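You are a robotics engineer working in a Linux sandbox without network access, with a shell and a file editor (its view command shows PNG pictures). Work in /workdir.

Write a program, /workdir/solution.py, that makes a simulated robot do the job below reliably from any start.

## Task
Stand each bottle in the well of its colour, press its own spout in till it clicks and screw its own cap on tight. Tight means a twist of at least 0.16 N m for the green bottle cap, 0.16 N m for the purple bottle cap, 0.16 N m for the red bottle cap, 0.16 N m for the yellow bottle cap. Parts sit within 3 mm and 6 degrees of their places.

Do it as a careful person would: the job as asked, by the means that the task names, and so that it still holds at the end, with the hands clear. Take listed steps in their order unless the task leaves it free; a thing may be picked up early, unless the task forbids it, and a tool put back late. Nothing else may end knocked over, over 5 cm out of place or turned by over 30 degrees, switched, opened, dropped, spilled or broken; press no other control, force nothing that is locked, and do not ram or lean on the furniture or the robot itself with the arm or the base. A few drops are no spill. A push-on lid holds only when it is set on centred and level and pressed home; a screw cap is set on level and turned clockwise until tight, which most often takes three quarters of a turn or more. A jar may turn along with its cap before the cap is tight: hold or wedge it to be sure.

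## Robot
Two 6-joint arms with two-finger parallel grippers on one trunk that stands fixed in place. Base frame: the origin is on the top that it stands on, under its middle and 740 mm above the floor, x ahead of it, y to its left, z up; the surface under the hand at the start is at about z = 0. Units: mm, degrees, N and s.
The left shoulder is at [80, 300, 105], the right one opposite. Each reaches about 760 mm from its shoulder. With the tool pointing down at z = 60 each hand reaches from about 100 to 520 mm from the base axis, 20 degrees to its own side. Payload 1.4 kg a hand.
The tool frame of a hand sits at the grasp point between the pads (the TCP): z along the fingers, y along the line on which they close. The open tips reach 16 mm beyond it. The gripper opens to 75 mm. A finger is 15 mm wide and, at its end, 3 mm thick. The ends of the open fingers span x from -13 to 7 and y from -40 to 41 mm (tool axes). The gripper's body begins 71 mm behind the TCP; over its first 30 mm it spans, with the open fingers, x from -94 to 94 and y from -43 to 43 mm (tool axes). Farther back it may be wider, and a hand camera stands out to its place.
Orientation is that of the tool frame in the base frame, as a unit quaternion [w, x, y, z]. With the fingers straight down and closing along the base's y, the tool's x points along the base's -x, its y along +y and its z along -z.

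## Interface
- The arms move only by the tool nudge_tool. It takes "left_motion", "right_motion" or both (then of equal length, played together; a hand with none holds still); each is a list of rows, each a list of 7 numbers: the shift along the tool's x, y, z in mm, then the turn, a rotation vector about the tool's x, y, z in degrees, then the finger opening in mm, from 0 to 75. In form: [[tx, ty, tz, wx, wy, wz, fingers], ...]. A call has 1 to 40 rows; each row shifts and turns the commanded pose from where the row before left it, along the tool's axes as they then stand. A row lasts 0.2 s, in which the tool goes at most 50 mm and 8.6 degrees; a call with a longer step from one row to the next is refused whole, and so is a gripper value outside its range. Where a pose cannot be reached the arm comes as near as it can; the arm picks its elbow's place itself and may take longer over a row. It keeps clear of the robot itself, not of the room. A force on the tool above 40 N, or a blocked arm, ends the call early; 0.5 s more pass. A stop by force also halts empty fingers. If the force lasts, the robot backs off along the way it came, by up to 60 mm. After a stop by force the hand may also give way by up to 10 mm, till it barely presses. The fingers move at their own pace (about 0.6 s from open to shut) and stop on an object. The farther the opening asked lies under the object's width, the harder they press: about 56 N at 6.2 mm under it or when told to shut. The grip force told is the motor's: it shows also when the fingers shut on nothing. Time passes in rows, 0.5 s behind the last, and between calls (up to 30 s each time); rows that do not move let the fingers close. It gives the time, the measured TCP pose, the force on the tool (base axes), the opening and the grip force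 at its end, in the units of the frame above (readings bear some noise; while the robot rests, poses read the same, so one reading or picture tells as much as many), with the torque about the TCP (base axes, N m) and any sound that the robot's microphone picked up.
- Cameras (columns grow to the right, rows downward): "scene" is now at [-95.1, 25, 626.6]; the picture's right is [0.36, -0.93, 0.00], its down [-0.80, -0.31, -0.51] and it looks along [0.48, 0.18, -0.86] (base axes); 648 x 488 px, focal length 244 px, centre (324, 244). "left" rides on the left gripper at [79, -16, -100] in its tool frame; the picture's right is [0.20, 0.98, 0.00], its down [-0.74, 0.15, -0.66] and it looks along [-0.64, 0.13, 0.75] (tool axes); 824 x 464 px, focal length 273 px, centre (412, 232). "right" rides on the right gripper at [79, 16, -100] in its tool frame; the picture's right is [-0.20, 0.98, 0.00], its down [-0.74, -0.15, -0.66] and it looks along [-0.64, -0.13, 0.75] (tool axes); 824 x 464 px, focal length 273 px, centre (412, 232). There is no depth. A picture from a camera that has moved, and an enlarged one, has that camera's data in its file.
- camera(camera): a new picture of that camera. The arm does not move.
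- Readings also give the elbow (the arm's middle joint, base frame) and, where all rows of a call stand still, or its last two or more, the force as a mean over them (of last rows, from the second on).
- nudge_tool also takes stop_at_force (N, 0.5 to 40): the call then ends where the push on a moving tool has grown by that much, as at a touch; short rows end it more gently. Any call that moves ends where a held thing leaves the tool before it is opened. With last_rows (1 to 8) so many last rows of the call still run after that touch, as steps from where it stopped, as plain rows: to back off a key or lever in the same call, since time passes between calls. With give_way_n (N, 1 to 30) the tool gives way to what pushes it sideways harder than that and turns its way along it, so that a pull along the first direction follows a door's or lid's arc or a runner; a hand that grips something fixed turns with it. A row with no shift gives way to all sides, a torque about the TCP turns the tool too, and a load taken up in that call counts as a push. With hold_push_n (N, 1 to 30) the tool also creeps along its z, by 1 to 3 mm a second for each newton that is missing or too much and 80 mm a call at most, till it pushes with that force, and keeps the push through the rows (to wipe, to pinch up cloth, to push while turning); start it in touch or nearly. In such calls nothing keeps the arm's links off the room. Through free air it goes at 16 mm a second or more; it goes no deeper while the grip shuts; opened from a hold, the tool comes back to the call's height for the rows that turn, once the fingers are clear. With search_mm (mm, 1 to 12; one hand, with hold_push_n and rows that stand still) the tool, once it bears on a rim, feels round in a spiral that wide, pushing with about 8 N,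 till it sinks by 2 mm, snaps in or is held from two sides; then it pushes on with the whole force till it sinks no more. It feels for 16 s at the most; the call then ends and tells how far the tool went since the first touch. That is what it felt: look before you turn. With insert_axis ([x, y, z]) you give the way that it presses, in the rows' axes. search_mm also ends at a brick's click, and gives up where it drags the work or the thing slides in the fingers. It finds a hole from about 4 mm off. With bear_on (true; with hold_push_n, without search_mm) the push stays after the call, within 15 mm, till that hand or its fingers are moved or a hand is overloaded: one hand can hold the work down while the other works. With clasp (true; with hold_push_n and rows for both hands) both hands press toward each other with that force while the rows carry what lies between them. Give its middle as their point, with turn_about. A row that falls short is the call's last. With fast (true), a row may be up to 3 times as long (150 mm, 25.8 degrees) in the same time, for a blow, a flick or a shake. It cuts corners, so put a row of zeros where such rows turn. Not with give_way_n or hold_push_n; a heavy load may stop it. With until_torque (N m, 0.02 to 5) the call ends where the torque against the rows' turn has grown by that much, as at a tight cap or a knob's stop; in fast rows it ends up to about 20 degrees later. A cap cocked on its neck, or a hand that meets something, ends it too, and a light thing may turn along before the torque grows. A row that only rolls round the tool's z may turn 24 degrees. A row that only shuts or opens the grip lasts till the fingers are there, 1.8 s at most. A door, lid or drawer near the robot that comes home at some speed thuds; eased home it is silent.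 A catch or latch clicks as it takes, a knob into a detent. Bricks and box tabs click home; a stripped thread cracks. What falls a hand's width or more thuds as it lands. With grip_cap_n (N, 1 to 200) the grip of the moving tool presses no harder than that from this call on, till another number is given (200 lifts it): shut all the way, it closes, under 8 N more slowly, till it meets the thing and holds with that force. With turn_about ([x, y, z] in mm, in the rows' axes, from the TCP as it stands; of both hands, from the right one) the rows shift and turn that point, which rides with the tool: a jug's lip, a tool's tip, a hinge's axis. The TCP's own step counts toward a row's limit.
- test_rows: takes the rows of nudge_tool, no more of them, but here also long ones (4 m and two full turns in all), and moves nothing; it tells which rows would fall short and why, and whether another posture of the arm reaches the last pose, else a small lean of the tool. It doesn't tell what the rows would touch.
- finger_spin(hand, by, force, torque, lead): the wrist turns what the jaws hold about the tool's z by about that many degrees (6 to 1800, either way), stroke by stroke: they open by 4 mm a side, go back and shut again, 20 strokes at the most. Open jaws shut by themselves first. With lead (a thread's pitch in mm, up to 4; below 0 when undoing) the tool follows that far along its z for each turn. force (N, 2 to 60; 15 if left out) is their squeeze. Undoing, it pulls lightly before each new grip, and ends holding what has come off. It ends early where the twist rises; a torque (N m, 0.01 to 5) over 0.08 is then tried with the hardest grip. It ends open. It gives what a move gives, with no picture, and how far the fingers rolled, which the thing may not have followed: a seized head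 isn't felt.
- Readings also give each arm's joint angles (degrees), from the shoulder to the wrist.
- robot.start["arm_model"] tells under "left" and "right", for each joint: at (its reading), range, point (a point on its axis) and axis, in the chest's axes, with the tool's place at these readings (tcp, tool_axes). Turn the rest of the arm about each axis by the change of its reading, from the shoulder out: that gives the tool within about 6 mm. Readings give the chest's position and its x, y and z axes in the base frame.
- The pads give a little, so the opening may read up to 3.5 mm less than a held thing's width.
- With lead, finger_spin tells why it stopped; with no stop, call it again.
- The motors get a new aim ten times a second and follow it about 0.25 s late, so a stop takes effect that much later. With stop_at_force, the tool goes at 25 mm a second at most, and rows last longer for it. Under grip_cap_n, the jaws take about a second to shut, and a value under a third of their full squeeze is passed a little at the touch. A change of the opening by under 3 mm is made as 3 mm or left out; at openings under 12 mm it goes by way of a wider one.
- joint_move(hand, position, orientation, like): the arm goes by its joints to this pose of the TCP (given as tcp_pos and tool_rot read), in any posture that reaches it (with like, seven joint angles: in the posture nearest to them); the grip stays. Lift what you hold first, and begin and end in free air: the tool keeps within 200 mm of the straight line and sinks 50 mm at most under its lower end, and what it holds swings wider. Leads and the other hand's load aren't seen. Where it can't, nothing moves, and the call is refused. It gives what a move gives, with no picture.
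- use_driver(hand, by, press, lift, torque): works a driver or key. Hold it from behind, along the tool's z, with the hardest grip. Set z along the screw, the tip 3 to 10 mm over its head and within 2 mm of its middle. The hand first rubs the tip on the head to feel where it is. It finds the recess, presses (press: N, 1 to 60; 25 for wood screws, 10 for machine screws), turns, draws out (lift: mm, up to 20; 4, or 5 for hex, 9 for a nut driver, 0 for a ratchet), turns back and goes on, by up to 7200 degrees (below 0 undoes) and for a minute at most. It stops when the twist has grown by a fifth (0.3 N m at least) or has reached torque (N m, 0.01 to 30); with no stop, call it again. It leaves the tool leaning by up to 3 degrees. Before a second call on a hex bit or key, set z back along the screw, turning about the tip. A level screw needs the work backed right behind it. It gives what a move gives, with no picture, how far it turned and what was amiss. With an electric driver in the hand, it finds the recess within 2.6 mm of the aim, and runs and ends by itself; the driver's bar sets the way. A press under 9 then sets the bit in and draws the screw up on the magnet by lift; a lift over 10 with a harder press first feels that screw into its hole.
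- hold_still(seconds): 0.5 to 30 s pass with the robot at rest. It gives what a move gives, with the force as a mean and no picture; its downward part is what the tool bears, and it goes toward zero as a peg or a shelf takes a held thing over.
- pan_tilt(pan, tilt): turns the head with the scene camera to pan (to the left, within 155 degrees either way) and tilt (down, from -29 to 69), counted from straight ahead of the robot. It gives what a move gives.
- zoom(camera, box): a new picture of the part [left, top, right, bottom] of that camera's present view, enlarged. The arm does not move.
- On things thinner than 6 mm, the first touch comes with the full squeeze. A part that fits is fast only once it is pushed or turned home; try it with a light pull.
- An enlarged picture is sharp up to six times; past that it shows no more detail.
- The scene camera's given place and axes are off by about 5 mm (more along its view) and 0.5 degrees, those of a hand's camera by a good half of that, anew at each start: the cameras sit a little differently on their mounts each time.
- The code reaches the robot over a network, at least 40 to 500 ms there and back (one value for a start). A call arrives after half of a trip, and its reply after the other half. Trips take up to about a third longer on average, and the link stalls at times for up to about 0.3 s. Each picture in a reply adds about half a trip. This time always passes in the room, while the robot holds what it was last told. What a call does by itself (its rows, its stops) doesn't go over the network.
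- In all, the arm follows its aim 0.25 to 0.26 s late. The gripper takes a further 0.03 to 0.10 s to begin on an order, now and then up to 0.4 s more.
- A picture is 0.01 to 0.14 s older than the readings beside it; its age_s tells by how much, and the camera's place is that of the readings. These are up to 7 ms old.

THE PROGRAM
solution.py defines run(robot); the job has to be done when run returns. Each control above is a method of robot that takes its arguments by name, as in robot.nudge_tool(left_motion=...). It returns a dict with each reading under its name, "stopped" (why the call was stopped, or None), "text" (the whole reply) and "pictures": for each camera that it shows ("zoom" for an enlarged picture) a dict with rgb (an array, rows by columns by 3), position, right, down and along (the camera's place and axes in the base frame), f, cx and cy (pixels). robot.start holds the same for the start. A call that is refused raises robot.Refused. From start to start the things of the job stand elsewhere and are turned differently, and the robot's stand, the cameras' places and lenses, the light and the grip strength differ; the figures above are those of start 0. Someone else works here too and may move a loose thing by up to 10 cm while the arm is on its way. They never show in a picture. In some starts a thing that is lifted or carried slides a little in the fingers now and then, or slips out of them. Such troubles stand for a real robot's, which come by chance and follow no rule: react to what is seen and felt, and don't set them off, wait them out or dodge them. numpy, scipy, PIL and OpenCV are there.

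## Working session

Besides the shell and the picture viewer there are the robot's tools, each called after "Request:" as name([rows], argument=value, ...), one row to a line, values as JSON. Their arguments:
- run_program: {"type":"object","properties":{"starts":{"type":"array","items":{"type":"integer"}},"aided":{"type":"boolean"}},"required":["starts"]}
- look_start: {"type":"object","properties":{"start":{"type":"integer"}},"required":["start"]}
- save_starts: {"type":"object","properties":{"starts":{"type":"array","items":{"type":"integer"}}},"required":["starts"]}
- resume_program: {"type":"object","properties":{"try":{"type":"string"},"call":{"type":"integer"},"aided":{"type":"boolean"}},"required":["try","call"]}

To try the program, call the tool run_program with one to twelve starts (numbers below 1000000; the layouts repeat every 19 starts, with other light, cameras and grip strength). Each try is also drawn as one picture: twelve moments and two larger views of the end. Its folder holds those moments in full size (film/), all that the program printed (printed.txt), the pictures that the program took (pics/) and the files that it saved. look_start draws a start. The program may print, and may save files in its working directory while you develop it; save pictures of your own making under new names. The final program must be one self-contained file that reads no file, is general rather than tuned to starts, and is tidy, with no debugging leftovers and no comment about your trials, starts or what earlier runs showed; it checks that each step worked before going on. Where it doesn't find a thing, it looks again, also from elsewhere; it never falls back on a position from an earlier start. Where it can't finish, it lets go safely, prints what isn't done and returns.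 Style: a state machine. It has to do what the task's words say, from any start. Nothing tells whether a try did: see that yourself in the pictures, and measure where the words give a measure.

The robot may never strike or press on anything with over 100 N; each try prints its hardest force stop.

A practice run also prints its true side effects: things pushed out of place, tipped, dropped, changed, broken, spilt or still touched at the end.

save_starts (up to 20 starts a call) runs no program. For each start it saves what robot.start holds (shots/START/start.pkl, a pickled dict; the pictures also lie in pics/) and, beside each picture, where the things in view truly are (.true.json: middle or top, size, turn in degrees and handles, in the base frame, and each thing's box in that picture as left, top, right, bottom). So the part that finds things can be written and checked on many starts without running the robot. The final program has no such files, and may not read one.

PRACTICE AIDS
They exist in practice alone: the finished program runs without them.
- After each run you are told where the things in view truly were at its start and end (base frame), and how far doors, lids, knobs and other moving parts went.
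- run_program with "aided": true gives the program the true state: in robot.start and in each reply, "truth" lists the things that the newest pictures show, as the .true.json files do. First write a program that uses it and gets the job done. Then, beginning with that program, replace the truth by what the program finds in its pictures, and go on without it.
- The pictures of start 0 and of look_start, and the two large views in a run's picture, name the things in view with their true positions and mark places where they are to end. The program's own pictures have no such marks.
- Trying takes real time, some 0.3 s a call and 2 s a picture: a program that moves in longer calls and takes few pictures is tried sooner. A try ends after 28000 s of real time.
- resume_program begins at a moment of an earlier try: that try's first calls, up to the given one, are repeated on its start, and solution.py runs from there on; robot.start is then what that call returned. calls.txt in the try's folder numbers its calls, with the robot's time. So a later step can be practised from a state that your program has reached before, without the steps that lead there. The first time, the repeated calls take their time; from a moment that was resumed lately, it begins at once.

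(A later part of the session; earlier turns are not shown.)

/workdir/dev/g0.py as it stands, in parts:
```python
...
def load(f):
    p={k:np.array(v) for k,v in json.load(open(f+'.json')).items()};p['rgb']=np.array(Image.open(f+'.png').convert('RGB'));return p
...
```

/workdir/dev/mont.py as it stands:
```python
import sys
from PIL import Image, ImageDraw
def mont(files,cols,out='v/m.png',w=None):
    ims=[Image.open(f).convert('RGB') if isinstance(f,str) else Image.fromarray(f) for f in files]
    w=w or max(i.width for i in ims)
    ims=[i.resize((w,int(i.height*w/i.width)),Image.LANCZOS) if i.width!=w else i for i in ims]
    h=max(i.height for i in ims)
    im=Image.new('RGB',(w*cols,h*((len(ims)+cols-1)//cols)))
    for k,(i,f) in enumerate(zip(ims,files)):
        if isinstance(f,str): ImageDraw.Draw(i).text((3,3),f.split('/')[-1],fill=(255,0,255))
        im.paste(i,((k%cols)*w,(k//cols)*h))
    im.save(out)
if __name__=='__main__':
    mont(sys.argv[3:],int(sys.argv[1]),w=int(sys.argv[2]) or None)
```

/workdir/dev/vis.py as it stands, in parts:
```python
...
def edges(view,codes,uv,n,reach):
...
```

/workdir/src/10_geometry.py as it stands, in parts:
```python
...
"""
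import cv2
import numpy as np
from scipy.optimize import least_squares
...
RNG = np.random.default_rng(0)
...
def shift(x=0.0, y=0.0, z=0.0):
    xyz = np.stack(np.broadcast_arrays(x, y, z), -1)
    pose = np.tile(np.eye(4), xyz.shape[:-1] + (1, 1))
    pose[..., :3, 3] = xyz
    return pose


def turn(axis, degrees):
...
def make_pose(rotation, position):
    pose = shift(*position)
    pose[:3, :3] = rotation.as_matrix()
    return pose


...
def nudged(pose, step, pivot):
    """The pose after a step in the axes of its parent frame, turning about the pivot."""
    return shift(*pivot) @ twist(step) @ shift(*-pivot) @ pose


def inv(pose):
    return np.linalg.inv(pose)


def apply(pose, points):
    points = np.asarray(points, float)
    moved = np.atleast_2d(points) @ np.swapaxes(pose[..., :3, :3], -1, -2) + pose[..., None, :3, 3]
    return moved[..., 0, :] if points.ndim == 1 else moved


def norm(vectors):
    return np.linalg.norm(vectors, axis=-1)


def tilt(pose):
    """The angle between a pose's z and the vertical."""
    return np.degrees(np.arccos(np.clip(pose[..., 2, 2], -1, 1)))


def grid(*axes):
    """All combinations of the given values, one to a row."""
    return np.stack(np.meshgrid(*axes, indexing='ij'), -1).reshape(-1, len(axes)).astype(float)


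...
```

View /workdir/v/m.png

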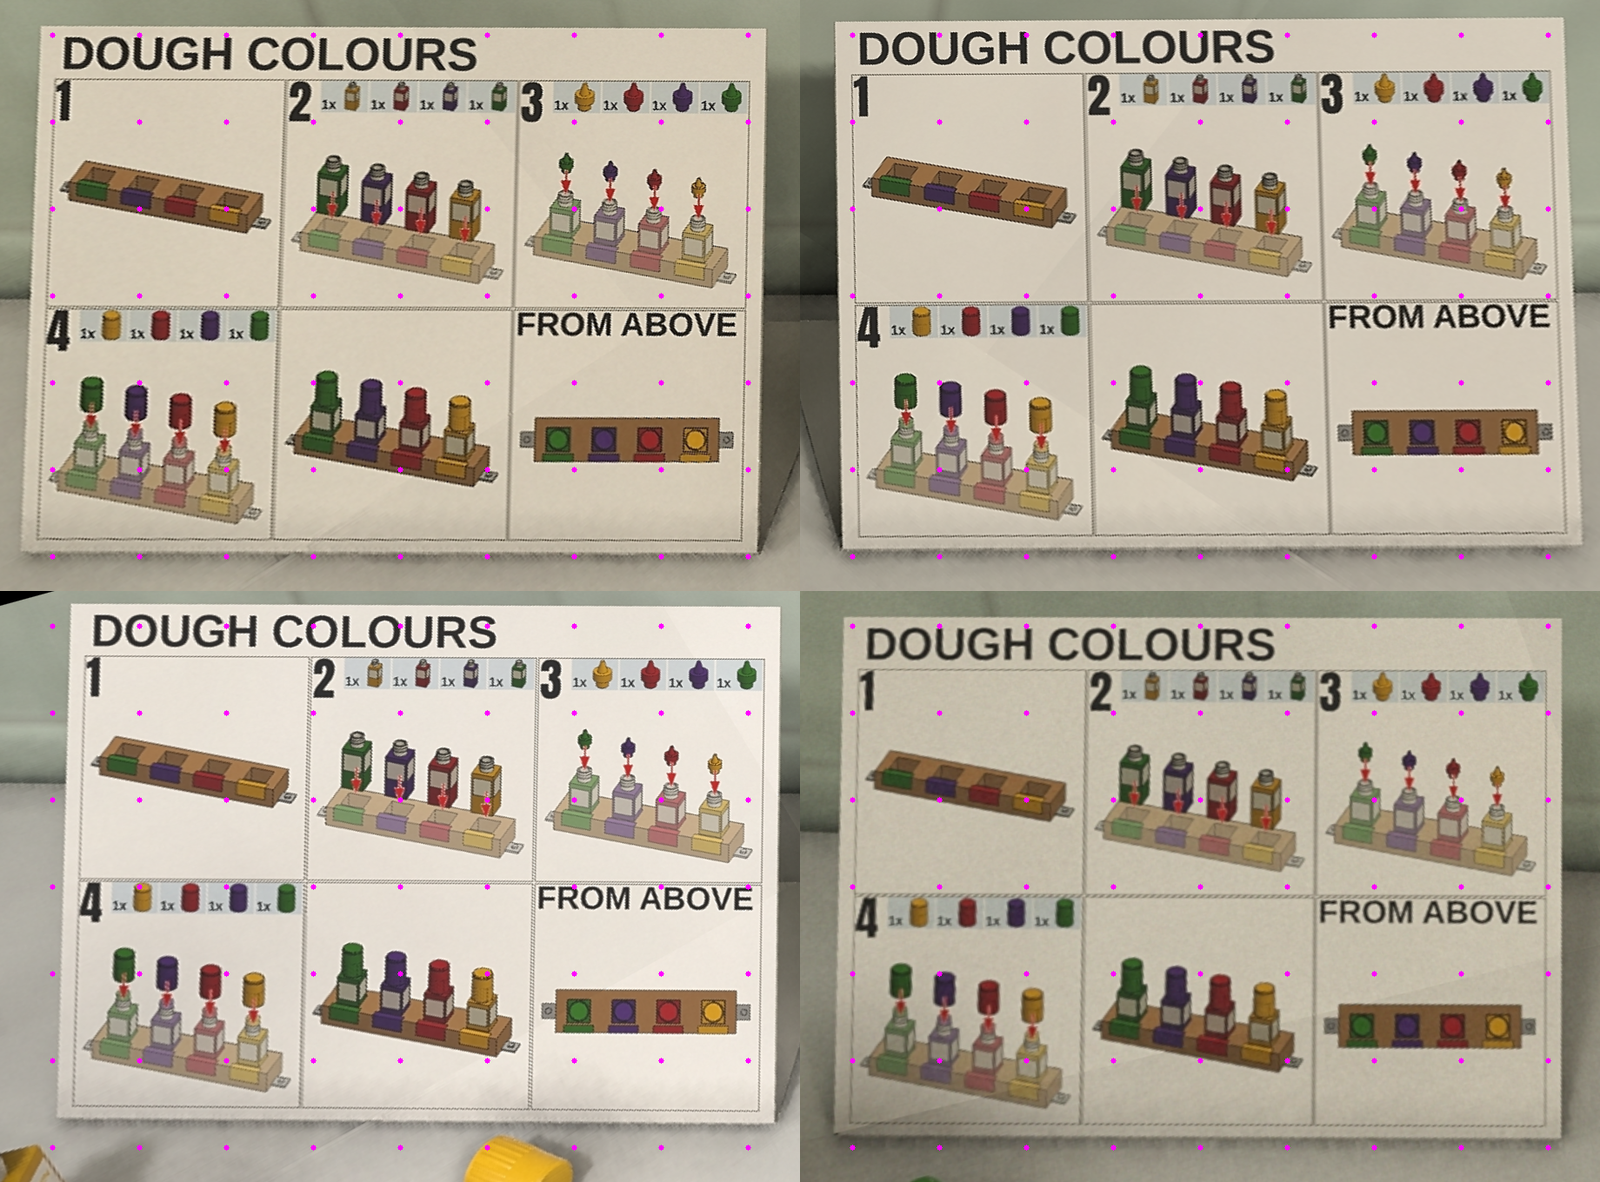

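```bash
cd /workdir; cat > src/20_things.py <<'E'


# ---------------------------------------------------------------- the things of the job

COLOURS = {'green': 1, 'purple': 2, 'red': 4, 'yellow': 8}      # bits of a picture's labels
PAINT, WOOD, DARK, PLAIN = 15, 16, 32, 64

RACK_TOP, WELL_FLOOR, WELL_X = 31.5, 8.0, (108.0, 36.0, -36.0, -108.0)
NECK_TOP, PLUG_LENGTH, CAP_SEAT = 88.0, 9.7, 71.0
SHEET = turn(X, 62)                                             # the leaflet leans back


def prism(half_x, half_y, corner, low, high, taper=1.0):
    """The vertices of an upright prism with rounded corners; all corner, it is a cylinder."""
    angle = (np.arange(48) + 0.5) * np.pi / 24
    around = np.column_stack([np.cos(angle), np.sin(angle)])
    ring = np.sign(around) * [half_x - corner, half_y - corner] + corner * around
    return np.vstack([np.insert(ring, 2, low, 1), np.insert(ring * taper, 2, high, 1)])


def rod(radius, low, high, top_radius=None):
    return prism(radius, radius, radius, low, high, (top_radius or radius) / radius)


def probes(points, bits=0, normal=(0, 0, 0)):
    """Points that show these labels (0: the thing's own colour) when they face a camera."""
    return np.array([[*point, *normal, bits] for point in points], float)


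def solid(half_x, half_y, low, high, corner=0.0, at=np.eye(4)):
    return at @ shift(z=(low + high) / 2), (half_x, half_y, (high - low) / 2), corner


class Shape:
    """Convex pieces that give the outline, probes to search with, and solids to keep off.

    A part's origin is the middle of its lower end, as it is when fitted.
    """

    def __init__(self, pieces, probe_list, solids, height=0.0, radius=0.0):
        self.pieces, self.probes, self.solids = pieces, np.vstack(probe_list), solids
        self.height, self.radius = height, radius
        self.middle = np.array([0, 0, height / 2])
        self.lying = shift(z=radius) @ turn(Y, 90) @ shift(z=-height / 2)


def bottle_shape():
    side = grid([16.5], [-15, 0, 15], [3, 14, 63, 68])
    sides = [probes(apply(spin, side), normal=spin[:3, 0]) for spin in turn(Z, [0, 90, 180, 270])]
    shoulders = probes(grid([-15, 15], [-15, 15], [69]), normal=(0, 0, 1))
    return Shape([prism(18, 18, 2.4, 0, 69.5)], sides + [shoulders],
                 [solid(18, 18, 0, 70, 2), solid(11.5, 11.5, 70, NECK_TOP, 11.5)], NECK_TOP, 18)


def spout_shape():
    pieces = [np.vstack([rod(5.75, 0, 0), rod(6.75, 1, PLUG_LENGTH)]),
              rod(10.2, PLUG_LENGTH, 18.8), rod(5.75, 18.8, 32, 1.8)]
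    inner = [rod(5.6, 1.2, 6)[::8], rod(9, 10.8, 17.7)[::6], rod(3.8, 22, 30.5, 1)[::12]]
    return Shape(pieces, [probes(np.vstack(inner))],
                 [solid(7, 7, 0, 10, 7), solid(10.2, 10.2, 10, 19, 10.2), solid(4, 4, 19, 32, 4)],
                 32, 10.3)


def cap_shape():
    inner = [rod(14.5, 1.5, 42.5)[::6], rod(14.5, 15, 29)[::8], rod(6, 12, 32)[::12]]
    return Shape([np.vstack([rod(15.85, 0, 43), rod(14.85, 44, 44)])], [probes(np.vstack(inner))],
                 [solid(16, 16, 0, 44, 16)], 44, 16)


def rack_shape():
    between = (142, 72, 0, -72, -142)
    top = [probes(grid(np.linspace(-140, 140, 9), [-30], [RACK_TOP]), WOOD),
           probes(grid(between, [-15, 5, 30], [RACK_TOP]), WOOD),
           probes(grid(np.add.outer(WELL_X, [-20, 0, 20]).ravel(), [28], [RACK_TOP]), PAINT)]
    rails = [solid(144.6, 7.4, 0, RACK_TOP, at=shift(y=y)) for y in (-26.3, 26.3)]
    blocks = [solid(17.1, 33, 0, RACK_TOP, at=shift(x)) for x in between[1:-1]]
    ends = [solid(8.8, 33, 0, RACK_TOP, at=shift(x)) for x in (-135.8, 135.8)]
    return Shape([grid([-144.6, 144.6], [-33.7, 33.7], [0, RACK_TOP])], top,
                 rails + blocks + ends + [solid(168, 14, 0, WELL_FLOOR)], RACK_TOP)


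def board_shape():
    top = probes(grid(np.linspace(-96, 96, 7), [-21, 21], [15]), WOOD)
    around = probes(np.vstack([grid([-80, 0, 80], [-40, 40], [15]), grid([-115, 115], [0], [15])]), PLAIN)
    return Shape([grid([-100, 100], [-25, 25], [0, 15])], [top, around], [solid(100, 25, 0, 15)], 15)


def leaflet_shape():
    """The leaflet is known by the three racks drawn on it; its origin is under its front edge."""
    drawn = [np.linspace(start, end, 8) for start, end in (
        ([-181, 209, 0], [-88, 192, 0]), ([-51, 61, 0], [47, 46, 0]), ([85, 64, 0], [183, 64, 0]))]
    blank = [line[::2] + [0, up, 0] for line, up in zip(drawn + drawn[::2], (-20, -21, -18, 20, 18))]
    return Shape([apply(SHEET, grid([-210, 210], [0, 300], [0]))],
                 [probes(apply(SHEET, np.vstack(drawn * 2)), PAINT | WOOD, SHEET[:3, 2]),
                  probes(apply(SHEET, np.vstack(blank)), PLAIN, SHEET[:3, 2])],
                 [solid(215, 155, -50, 4, at=SHEET @ shift(y=150)), solid(215, 60, 0, 150, at=shift(y=140))])


SHAPES = {'bottle': bottle_shape(), 'spout': spout_shape(), 'cap': cap_shape(),
          'rack': rack_shape(), 'board': board_shape(), 'leaflet': leaflet_shape()}
TAG = grid([-23.8, 23.8], [22.3, 34.1], [10.8, 31.9])


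class Thing:
    def __init__(self, kind, colour=None):
        self.kind, self.colour, self.shape = kind, colour, SHAPES[kind]
        self.name = f'{colour} {kind}' if colour else kind
        self.bits = COLOURS.get(colour, WOOD)
        self.faces = [(self.shape.pieces, self.bits)]           # outlines with their labels
        self.pose = None                                        # None while it isn't found
        self.placed = False                                     # in its well, or on its bottle
        self.done = False

    @property
    def middle(self):
        return apply(self.pose, self.shape.middle)

    @property
    def upright(self):
        return tilt(self.pose) < 25
E
cat > src/30_vision.py <<'E'


# ---------------------------------------------------------------- vision

EDGE_NOISE = 0.2                # of an outline, per stretch of EDGE_STRETCH
EDGE_STRETCH = 8.0
FIXED = np.full(6, 1e-3)        # spreads of a pose: three shifts, three turns
ON_TABLE = np.array([20, 20, 0.3, 1, 1, 20])


def white_of(rgb):
    """The colour cast of a picture, from its bright grey parts."""
    pixels = rgb[::3, ::3].reshape(-1, 3).astype(np.float32) + 1
    high, low = pixels.max(1), pixels.min(1)
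    grey = (high > 0.75 * np.percentile(high, 90)) & (high - low < 0.25 * high) & (high < 250)
    if grey.sum() < 100:
        return np.ones(3)
    return np.median(pixels[grey] / pixels[grey].mean(1, keepdims=True), 0)


def camera_pose(picture):
    axes = np.column_stack([picture['right'], picture['down'], picture['along']])
    return make_pose(Rotation.from_matrix(axes), picture['position'])


def stitch(tiles):
    """Joins enlarged parts of one view into one picture."""
    cx, cy = (max(tile[key] for tile in tiles) for key in ('cx', 'cy'))
    corners = [(round(cy - tile['cy']), round(cx - tile['cx'])) for tile in tiles]
    height, width = tiles[0]['rgb'].shape[:2]
    rgb = np.zeros((*(np.max(corners, 0) + (height, width)), 3), np.uint8)
    for (top, left), tile in zip(corners, tiles):
        rgb[top:top + height, left:left + width] = tile['rgb']
    return dict(tiles[0], rgb=rgb, cx=cx, cy=cy)


def sample(image, pixels, how=cv2.INTER_LINEAR):
    pixels = pixels.astype(np.float32)
    return cv2.remap(image, pixels[..., 0], pixels[..., 1], how, borderMode=cv2.BORDER_REPLICATE)


class View:
    """A picture with its camera's pose and a colour label for each pixel."""

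    def __init__(self, picture, white, pose):
        self.pose, self.f = pose, picture['f']
        self.centre = np.array([picture['cx'], picture['cy']]) - 0.5
        self.size = np.array(picture['rgb'].shape[1::-1])
        self.rgb = cv2.GaussianBlur(picture['rgb'] / np.float32(white), (0, 0), 0.7)
        hue, saturation, value = cv2.split(cv2.cvtColor(self.rgb, cv2.COLOR_RGB2HSV))
        self.labels = np.where(value < 0.45 * np.percentile(value[::4, ::4], 80), DARK, PLAIN).astype(np.uint8)
        for bits, low, high, least in ((WOOD, 18, 40, 0.27), (1, 80, 135, 0.33), (2, 250, 300, 0.27),
                                       (4, 340, 370, 0.38), (8, 35.5, 55, 0.5)):
            self.labels[((hue - low) % 360 < high - low) & (saturation > least)
                        & (saturation * value > 14)] = bits

    def project(self, points):
        """Pixels and depths of points."""
        local = apply(inv(self.pose), points)
        depth = np.maximum(local[..., 2], 1e-3)
        return self.centre + self.f * local[..., :2] / depth[..., None], depth

    def shows(self, pixels, border=0):
        return ((pixels >= border) & (pixels < self.size - 1 - border)).all(-1)

    def cast(self, pixels, height):
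        """Where the rays through pixels come down to a height."""
        rays = np.insert((pixels - self.centre) / self.f, 2, 1, 1) @ self.pose[:3, :3].T
        length = (height - self.pose[2, 3]) / np.minimum(rays[:, 2], -1e-3)
        return self.pose[:3, 3] + length[:, None] * rays

    def wipe(self, labels, thing, margin):
        """Takes the thing's own colours out of the labels, where it is in the picture."""
        for pieces, bits in thing.faces:
            for piece in pieces:
                pixels, depth = self.project(apply(thing.pose, piece))
                if depth.min() > 10:
                    hull = cv2.convexHull(np.round(pixels).astype(np.int32))
                    mask = np.zeros_like(labels)
                    cv2.fillConvexPoly(mask, hull, bits)
                    cv2.polylines(mask, [hull], True, bits, 1 + min(200, int(2 * margin * self.f / depth.mean())))
                    labels &= ~mask


def probe_score(view, labels, thing, poses):
    """For each pose, the share of the thing's probes that fall on their labels."""
    table = thing.shape.probes
    wanted = np.where(table[:, 6] > 0, table[:, 6], thing.bits).astype(np.uint8)
    pixels, _ = view.project(apply(poses, table[:, :3]))
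    eye = apply(inv(poses), view.pose[:3, 3])
    facing = eye @ table[:, 3:6].T >= (table[:, :3] * table[:, 3:6]).sum(1)
    found = sample(labels, pixels, cv2.INTER_NEAREST) & wanted > 0
    return (found & facing & view.shows(pixels)).sum(1) / np.maximum(facing.sum(1), 8)


def best_pose(view, labels, thing, rest, pixels, tries):
    """Slides and turns the thing, resting as given, to where it covers these pixels best."""
    table = thing.shape.probes
    anchors = table[table[:, 6] != PLAIN, :3]
    yaw = RNG.uniform(0, 360, tries)
    anchor = apply(turn(Z, yaw) @ rest, RNG.choice(anchors, (tries, 1)))[:, 0]
    places = np.column_stack([(view.cast(RNG.choice(pixels, tries), anchor[:, 2]) - anchor)[:, :2], yaw])

    def poses(places):
        return shift(places[:, 0], places[:, 1]) @ turn(Z, places[:, 2]) @ rest

    size = np.ptp(anchors, axis=0).max()
    places = places[np.argsort(-probe_score(view, labels, thing, poses(places)))[:6]]
    for scale in (1, 0.7, 0.5, 0.35, 0.25):
        steps = RNG.normal(size=(len(places), 60, 3)) * [size**0.5, size**0.5, 110 / size**0.5] * scale * 0.7
        steps[:, 0] = 0
        tried = places[:, None] + steps
        scores = probe_score(view, labels, thing, poses(tried.reshape(-1, 3))).reshape(len(places), -1)
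        places = tried[np.arange(len(places)), scores.argmax(1)]
    return scores.max(), poses(places)[scores.max(1).argmax()]


def blobs(view, labels, bits, least_area):
    """The pixels of each patch of these labels that is large enough, in mm^2 on the table."""
    count, index, stats, middles = cv2.connectedComponentsWithStats((labels & bits > 0).astype(np.uint8))
    scale = view.project(view.cast(middles, 15))[1] / view.f
    for i in 1 + np.flatnonzero((stats[:, 4] * scale**2 > least_area)[1:] & (stats[1:, 4] > 20)):
        left, top, width, height = stats[i, :4]
        yield np.argwhere(index[top:top + height, left:left + width] == i)[:, ::-1] + [left, top]


def outline(view, pieces):
    """Points on the outline of convex pieces, with the outward direction in the picture."""
    hulls = []
    for piece in pieces:
        pixels, depth = view.project(piece)
        if depth.min() > 10:
            order = cv2.convexHull(pixels.astype(np.float32), returnPoints=False).ravel()
            sides = np.roll(pixels[order], -1, 0) - pixels[order]
            hulls.append((piece[order], pixels[order], sides[:, ::-1] * [1, -1] / (norm(sides)[:, None] + 1e-9)))
    points, normals = [np.zeros((0, 3))], [np.zeros((0, 2))]
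    for corners, _, outward in hulls:
        sides = np.roll(corners, -1, 0) - corners
        ends = np.cumsum(norm(sides))
        along = np.arange(0.5, ends[-1], 1.0)
        i = np.searchsorted(ends, along)
        on = corners[i] + sides[i] * (1 - (ends[i] - along) / norm(sides)[i])[:, None]
        pixels = view.project(on)[0]
        free = view.shows(pixels, 4)
        for other, other_pixels, other_outward in hulls:
            if other is not corners:
                free &= ((pixels + outward[i]) @ other_outward.T - (other_pixels * other_outward).sum(1)).max(1) > 0.5
        points.append(on[free])
        normals.append(outward[i][free])
    return np.vstack(points), np.vstack(normals)


def find_edges(view, bits, pixels, normals, reach):
    """How far out along each normal the labels end, in pixels; NaN where no clear edge is near."""
    rows = np.arange(len(pixels))
    steps = np.arange(-np.ceil(reach) - 2, np.ceil(reach) + 3)
    labels = sample(view.labels, pixels[:, None] + steps[:, None] * normals[:, None], cv2.INTER_NEAREST)
    inside = labels & bits > 0
    ends = inside[:, :-3] & inside[:, 1:-2] & ~inside[:, 2:-1] & ~inside[:, 3:] & (labels[:, 3:] != DARK)
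    nearest = np.where(ends, np.abs(steps[1:-2] + 0.5), np.inf).argmin(1)
    coarse = steps[nearest + 1] + 0.5
    fine = np.arange(-3.5, 3.6, 0.5)
    line = pixels[:, None] + (coarse[:, None] + fine)[..., None] * normals[:, None]
    colours = sum(sample(view.rgb, line + aside * normals[:, None, ::-1] * [1, -1]) for aside in (-1, 0, 1))
    slope = norm(colours[:, 2:] - colours[:, :-2])
    peak = slope[:, 1:-1].argmax(1) + 1
    before, top, after = (slope[rows, peak + i] for i in (-1, 0, 1))
    vertex = np.clip(0.5 * (before - after) / np.minimum(before - 2 * top + after, -1e-6), -1, 1)
    return np.where(ends[rows, nearest], coarse + fine[peak + 1] + 0.5 * vertex, np.nan)


def outline_misses(view, thing, pose, reach):
    """Outline points, the way in which moving each would close its gap to the edge, and the gap."""
    found = [np.zeros((0, 7))]
    for pieces, bits in thing.faces:
        points, normals = outline(view, [apply(pose, piece) for piece in pieces])
        if len(points):
            pixels, depth = view.project(points)
            gaps = find_edges(view, bits, pixels, normals, 1 + reach * view.f / np.median(depth))
            lean = -(normals * (pixels - view.centre)).sum(1) / view.f
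            ways = np.column_stack([normals, lean]) @ view.pose[:3, :3].T
            found.append(np.column_stack([points, ways, gaps * depth / view.f]))
    found = np.vstack(found)
    return found[:, :3], found[:, 3:6], found[:, 6]


class Fit:
    """Moves a camera and things, each within its spread, till outlines lie on the picture's edges.

    `poses` and `agreement` (the share of the outline that was met) follow the order of
    `guesses`, which are (thing, pose, spread); `step` and `covariance` are the camera's.
    """

    def __init__(self, view, guesses, camera_covariance=np.diag(FIXED**2), reaches=(5, 3, 2, 1, 1)):
        start = view.pose
        self.poses = [pose for _, pose, _ in guesses]
        pivots = [start[:3, 3]] + [apply(pose, thing.shape.middle) for thing, pose, _ in guesses]
        prior = np.diag(np.concatenate([np.zeros(6)] + [spread**-2.0 for _, _, spread in guesses]))
        prior[:6, :6] = inv(camera_covariance)
        steps = np.zeros(len(prior))
        for reach in reaches:
            rows, gaps, self.agreement = [], [], []
            for i, (thing, _, _) in enumerate(guesses, 1):
                points, ways, gap = outline_misses(view, thing, self.poses[i - 1], reach)
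                row = np.zeros((len(gap), len(prior)))
                for k, sign in ((0, -1), (i, 1)):
                    lever = points - pivots[k] - steps[6 * k:6 * k + 3]
                    row[:, 6 * k:6 * k + 6] = sign * np.hstack([ways, np.radians(np.cross(lever, ways))])
                pixel = view.project(pivots[i])[1] / view.f
                self.agreement.append((np.abs(gap) < 0.4 + pixel).sum() / max(len(gap), 40))
                rows.append(row[np.isfinite(gap)])
                gaps.append(gap[np.isfinite(gap)])
            rows, gaps, change = np.vstack(rows), np.concatenate(gaps), np.zeros(len(prior))
            for tolerance in reach * np.array([1, 0.5, 0.3, 0.3]):
                weights = 1 / (1 + ((gaps - rows @ change) / tolerance)**2)**2
                weights /= EDGE_STRETCH * max(EDGE_NOISE, reach / 8)**2
                information = prior + rows.T @ (weights[:, None] * rows)
                change = np.linalg.solve(information, rows.T @ (weights * gaps) - prior @ steps)
            steps += change
            view.pose, *self.poses = (nudged(pose, step, pivot) for pose, step, pivot in zip(
                [start] + [pose for _, pose, _ in guesses], steps.reshape(-1, 6), pivots))
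        self.step, self.covariance = steps[:6], inv(information)[:6, :6]
        self.camera, view.pose = view.pose, start
E
cat > dev/t_survey.py <<'E'
for f in ('10_geometry','20_things','30_vision'): exec(open(f'src/{f}.py').read())
import pickle,sys,time;sys.path.insert(0,'dev')
from mont import mont
np.set_printoptions(precision=1,suppress=True,linewidth=170)
def draw(v,things):
    im=np.clip(v.rgb,0,255).astype(np.uint8)
    for t in things:
        if t.pose is None: continue
        for pieces,_ in t.faces:
            P,_=outline(v,[apply(t.pose,p) for p in pieces])
            for p in v.project(P)[0]: cv2.circle(im,tuple(np.round(p).astype(int)),0,(0,255,255))
    return im
def search(view,labels,thing,rests,bits,area,tries,n=3):
    c=[]
    for px in blobs(view,labels,bits,area):
        if norm(view.cast(px.mean(0)[None],15)[0,:2])>1200: continue
        for rest in rests: c.append(best_pose(view,labels,thing,rest,px,tries))
    c.sort(key=lambda x:-x[0]);return c[:n]
if __name__=='__main__':
  for s in map(int,sys.argv[1:]):
    t0=time.time();d=pickle.load(open(f'data/m{s}.pkl','rb'));p=stitch(d['tiles']);v=View(p,white_of(d['full']['rgb']),camera_pose(p));L=v.labels.copy()
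    out=[];things=[]
    for kind,bits,area,tries in(('rack',WOOD,1500,3000),('leaflet',WOOD|PAINT,800,3000),('board',WOOD,1500,1000)):
        t=Thing(kind);c=search(v,L,t,[np.eye(4)],WOOD|PAINT if kind!='board' else WOOD,area,tries);t.pose=c[0][1];ag=0
        if kind!='leaflet':
            f=Fit(v,[(t,t.pose,ON_TABLE*[1,1,.1,.1,.1,1])],reaches=(8,5,3,2,1,1));t.pose=f.poses[0];ag=f.agreement[0]
        v.wipe(L,t,2);things.append(t)
        tr=d['truth'].get({'leaflet':'bottle leaflet','board':'spout board'}.get(kind));yaw=np.degrees(np.arctan2(t.pose[1,0],t.pose[0,0]))
        c0=apply(t.pose,[0,96.5*(kind=='leaflet'),0])[:2]
        print(s,kind,np.array([x[0] for x in c])*10,round(ag,2),np.r_[c0-tr['centre'][:2],(yaw-tr['yaw']+90)%180-90] if tr else np.r_[c0,yaw],round(time.time()-t0,1))
E
python3 dev/t_survey.py $(seq 0 18)
```

```text
0 rack [10.   8.1  7.8] 0.74 [408.5 155.9  44.6] 0.6
0 leaflet [10. 10. 10.] 0 [-0.6  5.2 -1.8] 0.9
0 board [10.] 0.64 [-2.4 10.  -0. ] 0.9
1 rack [10.   7.8  7.8] 0.73 [419.1 154.1  44.8] 0.5
1 leaflet [10. 10. 10.] 0 [ 5.3 -4.1 -3.2] 0.9
1 board [10.] 0.58 [ 2.2  5.4 -0.3] 0.9
2 rack [10.  10.   5.8] 0.25 [ 372.7 -242.7  135. ] 0.4
2 leaflet [10. 10. 10.] 0 [ 2.3 13.6  1.2] 0.6
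2 board [10.] 0.54 [-8.5 14.8 -0. ] 0.7
3 rack [10.   7.8  7.8] 0.65 [446.2 173.2  44.6] 0.4
3 leaflet [10. 10. 10.] 0 [ -0.3 -19.8  -1.8] 0.7
3 board [10.] 0.59 [-0.4 -8.7 -0. ] 0.7
4 rack [10.   8.3  7.8] 0.84 [457.4 189.   45.4] 0.5
4 leaflet [10. 10. 10.] 0 [10.4  1.5  0.6] 0.9
4 board [10.] 0.66 [8.  1.  0.4] 0.9
5 rack [10. 10. 10.] 0.62 [314.7  48.8  44.8] 0.4
5 leaflet [10. 10. 10.] 0 [12.2 -7.6 -2.4] 0.8
5 board [10.] 0.65 [ 1.8  3.5 -0.1] 0.8
6 rack [10. 10. 10.] 0.74 [411.3 148.7  44.9] 0.4
6 leaflet [10. 10. 10.] 0 [ 0.5 -9.3 -0.6] 0.7
6 board [10.] 0.69 [-3.   0.6 -0.1] 0.7
7 rack [10.   9.4  5.6] 0.8 [455.7 179.3  44.9] 0.4
7 leaflet [10. 10. 10.] 0 [ 10.8 -13.2  -3. ] 0.8
7 board [10.] 0.58 [ 4.7 -5.8 -0.1] 0.8
8 rack [10.   8.3  8.1] 0.8 [ 385.7 -121.7  134.8] 0.4
8 leaflet [10. 10. 10.] 0 [12.5 -1.6 -0.8] 0.7
8 board [10.] 0.67 [ 5.7 -8.7 -0. ] 0.7
9 rack [10.   5.6  5.6] 0.77 [445.  187.8  45.4] 0.4
9 leaflet [10. 10. 10.] 0 [-0.7 -2.9 -1. ] 0.7
9 board [10.] 0.43 [1.4 2.2 0.7] 0.7
10 rack [10.  10.   6.1] 0.85 [410.5 152.7  44.6] 0.4
10 leaflet [10. 10. 10.] 0 [-4.5 -6.5 -2.4] 0.7
10 board [10.] 0.68 [-1.6  5.7  0.2] 0.8
11 rack [10.  10.   8.9] 0.79 [457.4 173.5  44.8] 0.4
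11 leaflet [10. 10. 10.] 0 [ 14.9 -20.   -1. ] 0.7
11 board [10.] 0.43 [ 8.9 -9.2 -0.2] 0.7
12 rack [10.   4.7  4.7] 0.7 [376.8 108.2  44.9] 0.4
12 leaflet [10. 10. 10.] 0 [  2.  -12.6  -1.8] 0.7
12 board [10.] 0.52 [ 1.  -3.1 -0.1] 0.7
13 rack [10.   9.7  9.4] 0.92 [453.8 175.8  44.9] 0.5
13 leaflet [10.  10.   6.9] 0 [ 769.    -7.6 -132.7] 0.7
13 board [10.] 0.48 [ 2.9 -8.7 -0.2] 0.8
14 rack [10.  10.   5.6] 0.45 [ 376.2 -101.5  135. ] 0.3
14 leaflet [10. 10. 10.] 0 [ 4.4 12.1 -1.1] 0.6
14 board [10.] 0.73 [-8.3 20.3 -0.2] 0.7
15 rack [10.   8.1  7.8] 0.68 [373.4 122.3  45.1] 0.4
15 leaflet [10. 10. 10.] 0 [-1.8 -3.   0.3] 0.8
15 board [10.] 0.43 [-9.   5.2  1. ] 0.8
16 rack [8.9 5.3 5.3] 0.73 [291.2 351.4  90. ] 0.4
16 leaflet [10. 10. 10.] 0 [13.5 -0.1 -2.9] 0.7
16 board [10.] 1.0 [ 3.3  2.3 -0.1] 0.7
17 rack [10.   7.8  5.6] 0.87 [410.1 147.4  44.9] 0.4
17 leaflet [10. 10. 10.] 0 [-1.4 -4.9 -1.9] 0.7
17 board [10.] 0.69 [-2.6 -0.4 -0.1] 0.7
18 rack [10. 10. 10.] 0.7 [450.4 190.8  44.7] 0.4
18 leaflet [10. 10. 10.] 0 [ 2.  -0.1 -3. ] 0.7
18 board [10.] 0.49 [ 3.5  9.5 -0.3] 0.7
```

```bash
cd /workdir; cat > dev/t_cap.py <<'E'
exec(open('dev/t_survey.py').read().split("if __name__")[0])
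D=pickle.load(open('runs/005_start0/log.pkl','rb'));L=D['log'];DIM,objs,Cs,tot=pickle.load(open('dev/ba.pkl','rb'))
wS=white_of(L[0]['p']['rgb']);wH=np.median([white_of(l['p']['rgb']) for l in L[15:]],0)
ims=[]
for o in objs:
    if 'cap' not in o['name']: continue
    M=o['M']@shift(z=-22);best=[]
    for k,l in enumerate(L[1:]):
        C=Cs[0] if k<14 else Cs[k-13];p=l['p'];loc=apply(inv(C),o['M'][:3,3]);uv=p['f']*loc[:2]/loc[2]+[p['cx'],p['cy']]
        if loc[2]>0 and (uv>50).all() and uv[0]<p['rgb'].shape[1]-50 and uv[1]<p['rgb'].shape[0]-50: best.append((p['f']/loc[2],k,C))
    best.sort(key=lambda x:-x[0])
    for sc,k,C in [b for b in best if b[1]<14][:1]+[b for b in best if b[1]>=14][:2]:
        v=View(L[k+1]['p'],wS if k<14 else wH,C);eye=apply(inv(M),C[:3,3]);a0=np.degrees(np.arctan2(eye[1],eye[0]))
        a,z=np.meshgrid(np.radians(a0+np.arange(-90,90,.5)),np.arange(48,-4,-.2));P=np.stack([16*np.cos(a),16*np.sin(a),z],-1)
        im=sample(v.rgb,v.project(apply(M,P.reshape(-1,3)))[0].reshape(*a.shape,2));ims.append(np.clip(im*1.3,0,255).astype(np.uint8));print(o['name'],round(sc,1),end='; ')
mont(ims,6,w=300)
E
python3 dev/t_cap.py
```

```text
green bottle cap 1.8; green bottle cap 1.2; green bottle cap 1.2; purple bottle cap 1.7; purple bottle cap 1.3; purple bottle cap 1.3; red bottle cap 2.0; red bottle cap 1.8; red bottle cap 1.6; yellow bottle cap 2.3; yellow bottle cap 1.0; yellow bottle cap 0.8; 
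```

View /workdir/v/m.png

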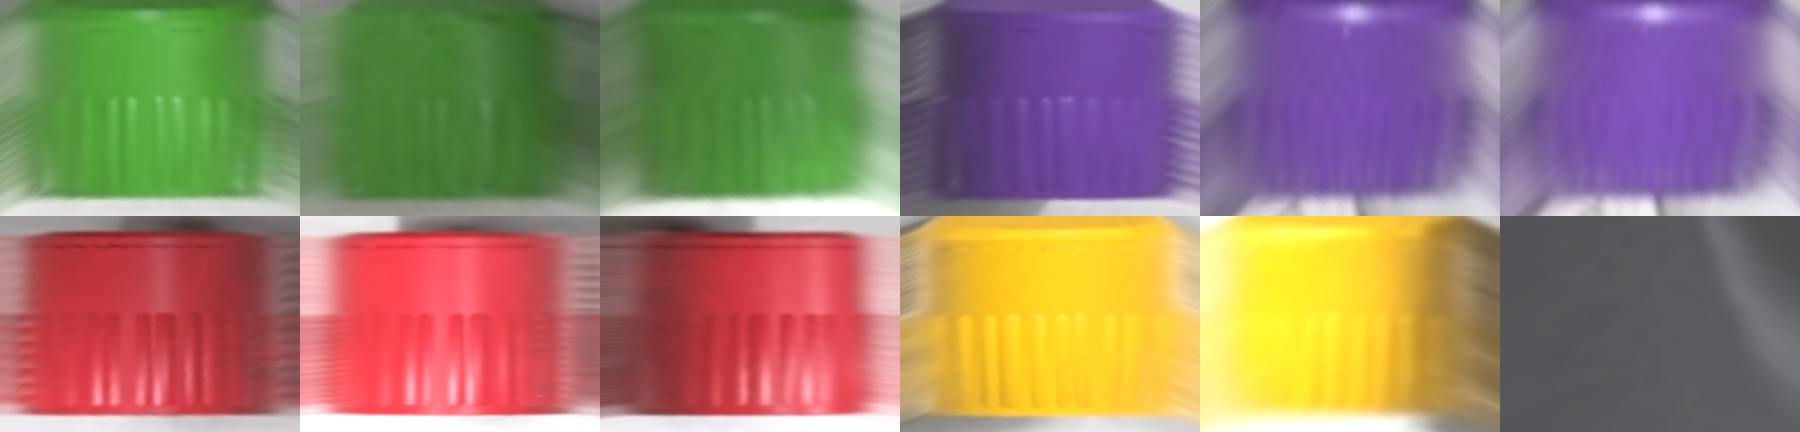

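```bash
cd /workdir; python3 - <<'E'
import re
s=open('src/30_vision.py').read()
s=s.replace('''def probe_score(view, labels, thing, poses):
    """For each pose, the share of the thing's probes that fall on their labels."""
''','''def probe_shares(view, labels, thing, poses):
    """For each pose, the shares of the probes that fall on their labels and on bare background."""
''')
s=s.replace('''    found = sample(labels, pixels, cv2.INTER_NEAREST) & wanted > 0
    return (found & facing & view.shows(pixels)).sum(1) / np.maximum(facing.sum(1), 8)
''','''    seen = sample(labels, pixels, cv2.INTER_NEAREST) * (facing & view.shows(pixels))
    count = np.maximum(facing.sum(1), 8)
    return (seen & wanted > 0).sum(1) / count, ((seen == PLAIN) & (wanted != PLAIN)).sum(1) / count
''')
s=s.replace('''    size = np.ptp(anchors, axis=0).max()
    places = places[np.argsort(-probe_score(view, labels, thing, poses(places)))[:6]]
''','''    def score(places):
        met, bare = probe_shares(view, labels, thing, poses(places))
        return met - 0.5 * bare

    size = np.ptp(anchors, axis=0).max()
    places = places[np.argsort(-score(places))[:6]]
''')
s=s.replace('''probe_score(view, labels, thing, poses(tried.reshape(-1, 3))).reshape''','''score(tried.reshape(-1, 3)).reshape''')
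s+='''

def rib_contrast(view, cap, pose):
    """Above 0 if the cap's ribs are at the end that this pose takes for the open one."""
    eye = apply(inv(pose), view.pose[:3, 3])
    angle = np.arctan2(eye[1], eye[0]) + np.radians(np.arange(-51, 52, 1.5))
    roughness = []
    for heights in (np.arange(3, 19), np.arange(26, 42)):
        points = np.column_stack([np.tile(16 * np.cos(angle), 16), np.tile(16 * np.sin(angle), 16),
                                  np.repeat(heights, len(angle))])
        pixels = view.project(apply(pose, points))[0].reshape(16, -1, 2)
        own = (sample(view.labels, pixels, cv2.INTER_NEAREST) == cap.bits) & view.shows(pixels)
        lines = sample(view.rgb, pixels).sum(2).reshape(2, 8, -1).mean(1)
        own = own.reshape(2, 8, -1).all(1)
        bends = np.abs(lines[:, :-8] - 2 * lines[:, 4:-4] + lines[:, 8:])[own[:, :-8] & own[:, 4:-4] & own[:, 8:]]
        if len(bends) < 30:
            return 0.0
        roughness.append(np.percentile(bends, 60) + 1)
    return np.log(roughness[0] / roughness[1])
'''
open('src/30_vision.py','w').write(s)
E
cat > src/40_world.py <<'E'


# ---------------------------------------------------------------- what is where

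def flipped(part, pose):
    """The same outline with the two ends changed over."""
    return pose @ shift(z=part.shape.height) @ turn(X, 180)


class World:
    def __init__(self):
        self.rack, self.board, self.leaflet = Thing('rack'), Thing('board'), Thing('leaflet')
        self.parts = {(kind, colour): Thing(kind, colour)
                      for kind in ('bottle', 'cap', 'spout') for colour in COLOURS}
        self.wells = {}

    def things(self):
        return [thing for thing in (self.rack, self.board, self.leaflet, *self.parts.values())
                if thing.pose is not None]

    def missing(self):
        return [thing for thing in (self.rack, self.leaflet, *self.parts.values()) if thing.pose is None]

    def floor(self, point):
        """The height of what a thing at this point would rest on."""
        x, y, _ = np.abs(apply(inv(self.rack.pose), point))
        if x < 145 and y < 34:
            return WELL_FLOOR if y < 19 and np.abs(x - np.array(WELL_X)).min() < 19 else RACK_TOP
        if self.board.pose is not None and (np.abs(apply(inv(self.board.pose), point))[:2] < (100, 25)).all():
            return self.board.shape.height
        return 0.0

    def find_fixtures(self, view):
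        """Finds the rack with the colours of its wells, the leaflet and the spout board."""
        labels = view.labels.copy()
        for thing, bits, least in ((self.rack, WOOD | PAINT, 0.8), (self.leaflet, WOOD | PAINT, 0.7),
                                   (self.board, WOOD, 0.7)):
            found = [best_pose(view, labels, thing, np.eye(4), pixels, 4000)
                     for pixels in blobs(view, labels, bits, 1000)
                     if thing.pose is None and norm(view.cast(pixels, 15).mean(0)) < 1200]
            score, pose = max(found, key=lambda hit: hit[0], default=(0, None))
            if score > least:
                thing.pose = pose
                if thing is not self.leaflet:
                    thing.pose = Fit(view, [(thing, pose, LEVEL)], reaches=(8, 5, 3, 2, 1)).poses[0]
                if thing is self.rack:
                    self.read_tags(view)
            if thing.pose is not None:
                view.wipe(labels, thing, 3)

    def read_tags(self, view):
        points = apply(self.rack.pose @ shift(WELL_X), grid(np.arange(-20, 21, 4), [26, 30], [RACK_TOP]))
        seen = sample(view.labels, view.project(points)[0], cv2.INTER_NEAREST)
        order = max(permutations(COLOURS), key=lambda order: sum(
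            (row == COLOURS[colour]).sum() for row, colour in zip(seen, order)))
        self.wells = {colour: shift(x, 0, WELL_FLOOR) for colour, x in zip(order, WELL_X)}
        self.rack.faces[1:] = [([TAG + [x, 0, 0]], COLOURS[colour]) for colour, x in zip(order, WELL_X)]

    def search(self, view, labels, part, pixels):
        """The best way in which the part could lie or stand to make this patch, with a mark."""
        best = 0.0, None
        usual, other = part.shape.lying, np.eye(4)
        if part.kind == 'bottle':
            usual, other = other, usual
        for height in (0.0, WELL_FLOOR, self.board.shape.height, RACK_TOP):
            if not any(self.floor(point) == height for point in view.cast(RNG.choice(pixels, 12), height + 16)):
                continue
            for rest, bonus in ((usual, 0.15), (other, 0.0)):
                score, pose = best_pose(view, labels, part, shift(z=height) @ rest, pixels, 300)
                if score < 0.3:
                    continue
                fit = Fit(view, [(part, pose, ON_TABLE)], reaches=(3, 2, 1))
                pose = fit.poses[0]
                (met,), (bare,) = probe_shares(view, labels, part, pose[None])
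                rest_of_it = labels.copy()
                view.wipe(rest_of_it, part, pose, 1.5)
                explained = 1 - (rest_of_it[pixels[:, 1], pixels[:, 0]] > 0).mean()
                mark = fit.agreement[0] + (met + explained) / 2 - bare + (bonus if height == 0 else 0)
                if (met > 0.4 and bare < 0.25 and explained > 0.55 and fit.agreement[0] > 0.25
                        and self.floor(apply(pose, part.shape.middle)) == height and mark > best[0]):
                    best = mark, pose
        return best

    def update(self, view, doubted=()):
        """Finds the loose parts again: first where they were, else anywhere in the picture."""
        labels = view.labels.copy()
        view.wipe(labels, self.rack, self.rack.pose, 2)
        lost = []
        for part in self.parts.values():
            if part.held is not None:
                continue
            if part.pose is None or part in doubted or not (part.placed or self.confirm(view, part)):
                lost.append(part)
            else:
                view.wipe(labels, part, part.pose, 2)
        for part in lost:
            unexplained = labels.copy()
            if self.leaflet.pose is not None:
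                view.wipe(unexplained, self.leaflet, self.leaflet.pose, 3)
            found = [self.search(view, labels, part, pixels)
                     for pixels in blobs(view, unexplained, part.bits, part.shape.radius * part.shape.height / 4)
                     if norm(view.cast(pixels, 15).mean(0)) < 1200]
            mark, pose = max(found, key=lambda hit: hit[0], default=(0, None))
            if mark > 0.9:
                self.record(view, part, pose)
                view.wipe(labels, part, pose, 2)
            elif part.pose is not None and probe_shares(view, view.labels, part, part.pose[None])[1] > 0.6:
                part.pose = None

    def confirm(self, view, part):
        """Whether the picture shows the part where it was, or hides that place."""
        fit = Fit(view, [(part, part.pose, ON_TABLE)], reaches=(5, 3, 2, 1))
        if fit.agreement[0] > 0.6 and probe_shares(view, view.labels, part, fit.poses[0][None])[0] > 0.85:
            self.record(view, part, fit.poses[0])
            return True
        return probe_shares(view, view.labels, part, part.pose[None])[1] < 0.25

    def record(self, view, part, pose):
        """Notes a part's pose; which end of a cap is open rests on all the pictures of it."""
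        if part.kind == 'cap':
            agrees = 0
            if part.pose is not None and norm(part.middle - apply(pose, part.shape.middle)) < 20:
                agrees = np.round(part.pose[:3, 2] @ pose[:3, 2])
            evidence = rib_contrast(view, part, pose) + agrees * min(part.evidence, 0.6)
            pose, part.evidence = (pose if evidence >= 0 else flipped(part, pose)), abs(evidence)
        part.pose = pose
E
python3 - <<'E'
s=open('/workdir/src/30_vision.py').read()
s=s.replace("def wipe(self, labels, thing, margin):","def wipe(self, labels, thing, pose, margin):").replace("self.project(apply(thing.pose, piece))","self.project(apply(pose, piece))")
s=s.replace("ON_TABLE = np.array([20, 20, 0.3, 1, 1, 20])","ON_TABLE = np.array([20, 20, 0.3, 1, 1, 20])\nLEVEL = np.array([20, 20, 1e-3, 1e-3, 1e-3, 20])")
open('/workdir/src/30_vision.py','w').write(s)
s=open('/workdir/src/40_world.py').read().replace("view.wipe(labels, thing, 3)","view.wipe(labels, thing, thing.pose, 3)")
open('/workdir/src/40_world.py','w').write(s)
s=open('/workdir/src/20_things.py').read()
s=s.replace("self.bits = COLOURS.get(colour, WOOD)","self.bits = COLOURS.get(colour, WOOD | PAINT if kind == 'leaflet' else WOOD)")
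s=s.replace("        self.placed = False ","        self.held = None                                        # its pose in the tool's frame\n        self.evidence = 0.0                                     # for which end of a cap is open\n        self.placed = False ")
open('/workdir/src/20_things.py','w').write(s)
s=open('/workdir/src/10_geometry.py').read().replace("import cv2\n","from itertools import permutations\n\nimport cv2\n")
open('/workdir/src/10_geometry.py','w').write(s)
E
cat > dev/lib.py <<'E'
import glob,pickle,sys,time,json
for f in sorted(glob.glob('/workdir/src/[0-9]*.py')): exec(compile(open(f).read(),f,'exec'))
sys.path.insert(0,'/workdir/dev')
from mont import mont
np.set_printoptions(precision=1,suppress=True,linewidth=170)
def draw(v,things,poses=None):
    im=np.clip(v.rgb,0,255).astype(np.uint8)
    for k,t in enumerate(things):
        M=t.pose if poses is None else poses[k]
        if M is None: continue
        for pieces,_ in t.faces:
            P,_=outline(v,[apply(M,p) for p in pieces])
            for p in v.project(P)[0]: cv2.circle(im,tuple(np.round(p).astype(int)),0,(0,255,255))
    return im
def tname(p): return p.name.replace('cap','bottle cap')
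def tpose(p,t):
    c=t['centre'];h=p.shape.height
    if t['tilt']>45: return shift(c[0],c[1],p.shape.radius+t['foot_top_z'][0])@turn(Z,t['yaw']+180)@turn(Y,90)@shift(z=-h/2)
    return shift(c[0],c[1],t['foot_top_z'][0])@turn(Z,t['yaw'])
E
cat > dev/t_survey.py <<'E'
exec(open('dev/lib.py').read())
ims=[]
for s in map(int,sys.argv[1:]):
    t0=time.time();d=pickle.load(open(f'data/m{s}.pkl','rb'));p=stitch(d['tiles']);v=View(p,white_of(d['full']['rgb']),camera_pose(p))
    w=World();w.find_fixtures(v);w.update(v);out=[];E=[];ev=[]
    for p in w.parts.values():
        t=d['truth'].get(tname(p))
        if p.pose is None: out.append(p.name+(' MISSING' if t else ' hidden'));continue
        if not t: out.append(p.name+' EXTRA');continue
        M=tpose(p,t);e=p.middle-apply(M,p.shape.middle);E.append(e)
        a=np.degrees(np.arccos(np.clip(M[:3,2]@p.pose[:3,2],-1,1)))
        if p.kind=='bottle': a=max(a,abs((np.degrees(np.arctan2(p.pose[1,0],p.pose[0,0]))-t['yaw']+45)%90-45))
        if p.kind=='cap': ev.append(p.evidence*(1 if a<90 else -1))
        if (norm(e)>25 or a>7) and not(p.kind=='cap' and a>173): out.append(f'{p.name} {e} {a:.0f}')
    print(s,round(time.time()-t0,1),list(w.wells)==list(COLOURS),np.mean(E,0)[:2],np.std(E,0)[:2],np.array(ev),out)
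    im=draw(v,w.things());c=v.project(np.array([p.middle for p in w.parts.values() if p.pose is not None]))[0];a=(c.min(0)-70).clip(0).astype(int);b=(c.max(0)+70).astype(int);ims.append(im[a[1]:b[1],a[0]:b[0]])
mont(ims[:3],3,w=640)
E
python3 dev/t_survey.py $(seq 0 18)
```

```text
0 1.6 True [-7.4  6.1] [2.3 1.9] [1.3 1.3 2.  2. ] ['red bottle MISSING', 'green spout [-9.9  1.7  5.7] 90']
1 1.4 True [2.3 3.8] [2.5 2. ] [1.8 1.7 1.4 1.9] ['red spout [-3.3 -2.6 -0. ] 114']
2 1.5 True [-8.  13.6] [2.5 1.8] [1.8 1.7 1.8 1.9] ['green bottle MISSING', 'purple spout [-4.9 15.5 -0. ] 164', 'yellow spout [-7.  13.1  0. ] 180']
3 1.5 True [ -3.6 -11.1] [1.4 2. ] [1.9 2.  1.3 1.4] ['green bottle MISSING', 'red bottle [ -1.7 -15.7  -0. ] 13']
4 1.5 True [5.6 3.1] [2.6 1.8] [1.1 1.5 1.2 1.5] ['yellow spout [-0.9 -0.1 -0. ] 178']
5 1.6 True [4.1 3.8] [1.5 1.1] [2.  1.3 1.6 1.8] []
6 1.7 True [-4.3 -0.6] [0.7 0.7] [1.5 1.2 1.5 2.1] ['yellow bottle MISSING']
7 1.6 True [ 4.6 -6. ] [1.6 1.2] [1.7 1.  0.7 1. ] ['green bottle MISSING', 'red bottle [ 9.3 -9.8 -0. ] 17']
8 1.6 True [ 4.4 -6.8] [2.7 3.3] [1.6 2.  1.9 2.4] ['green bottle MISSING', 'red spout [  1.8 -12.6  -0. ] 145']
9 1.8 True [-3.7  2.4] [2.6 2.1] [1.9 1.3 1.3 1.8] ['green bottle [ -2.8   7.2 -26. ] 90', 'purple bottle MISSING', 'red bottle [-7.9  0.4 -0. ] 12', 'yellow bottle MISSING']
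10 1.7 True [-4.9  4. ] [1.8 2.4] [1.2 1.9 1.9 1.8] ['red bottle [ -7.1   5.5 -26. ] 90', 'green spout [-3.1  8.2  5.7] 90']
11 1.7 True [  6.6 -11.4] [0.9 0.8] [2.1 1.9 2.1 1.9] []
12 1.5 True [-0.9 -3.8] [1.6 2.1] [1.5 1.5 1.6 1.7] ['green bottle [  1.4  -2.9 -26. ] 90', 'purple bottle [  2.1  -2.7 -26. ] 90', 'yellow spout [-1.7 -0.4  5.7] 90']
13 1.6 True [ 3.1 -9.4] [0.8 0.9] [1.6 1.1 0.2 1.3] ['purple bottle MISSING']
14 1.6 True [-6.1 14. ] [4.8 4.3] [1.7 1.9 1.3 0.9] ['green bottle MISSING', 'purple bottle MISSING', 'red bottle MISSING']
15 1.5 True [-8.3  6. ] [1.4 1.9] [1.7 1.7 0.9 1.9] ['red bottle [ -4.8   4.  -26. ] 90']
16 1.7 True [2.8 1.8] [0.4 0.6] [0.2 1.2 0.8 1.6] ['green bottle MISSING', 'purple bottle MISSING', 'red bottle MISSING', 'red spout hidden']
17 1.6 True [-3.9 -0.9] [1.6 1.6] [2.  1.8 1.4 1.8] ['green bottle [  0.4   3.2 -26. ] 90']
18 1.6 True [-0.4  6.4] [1.9 1.9] [1.7 1.4 1.3 1.9] []
```

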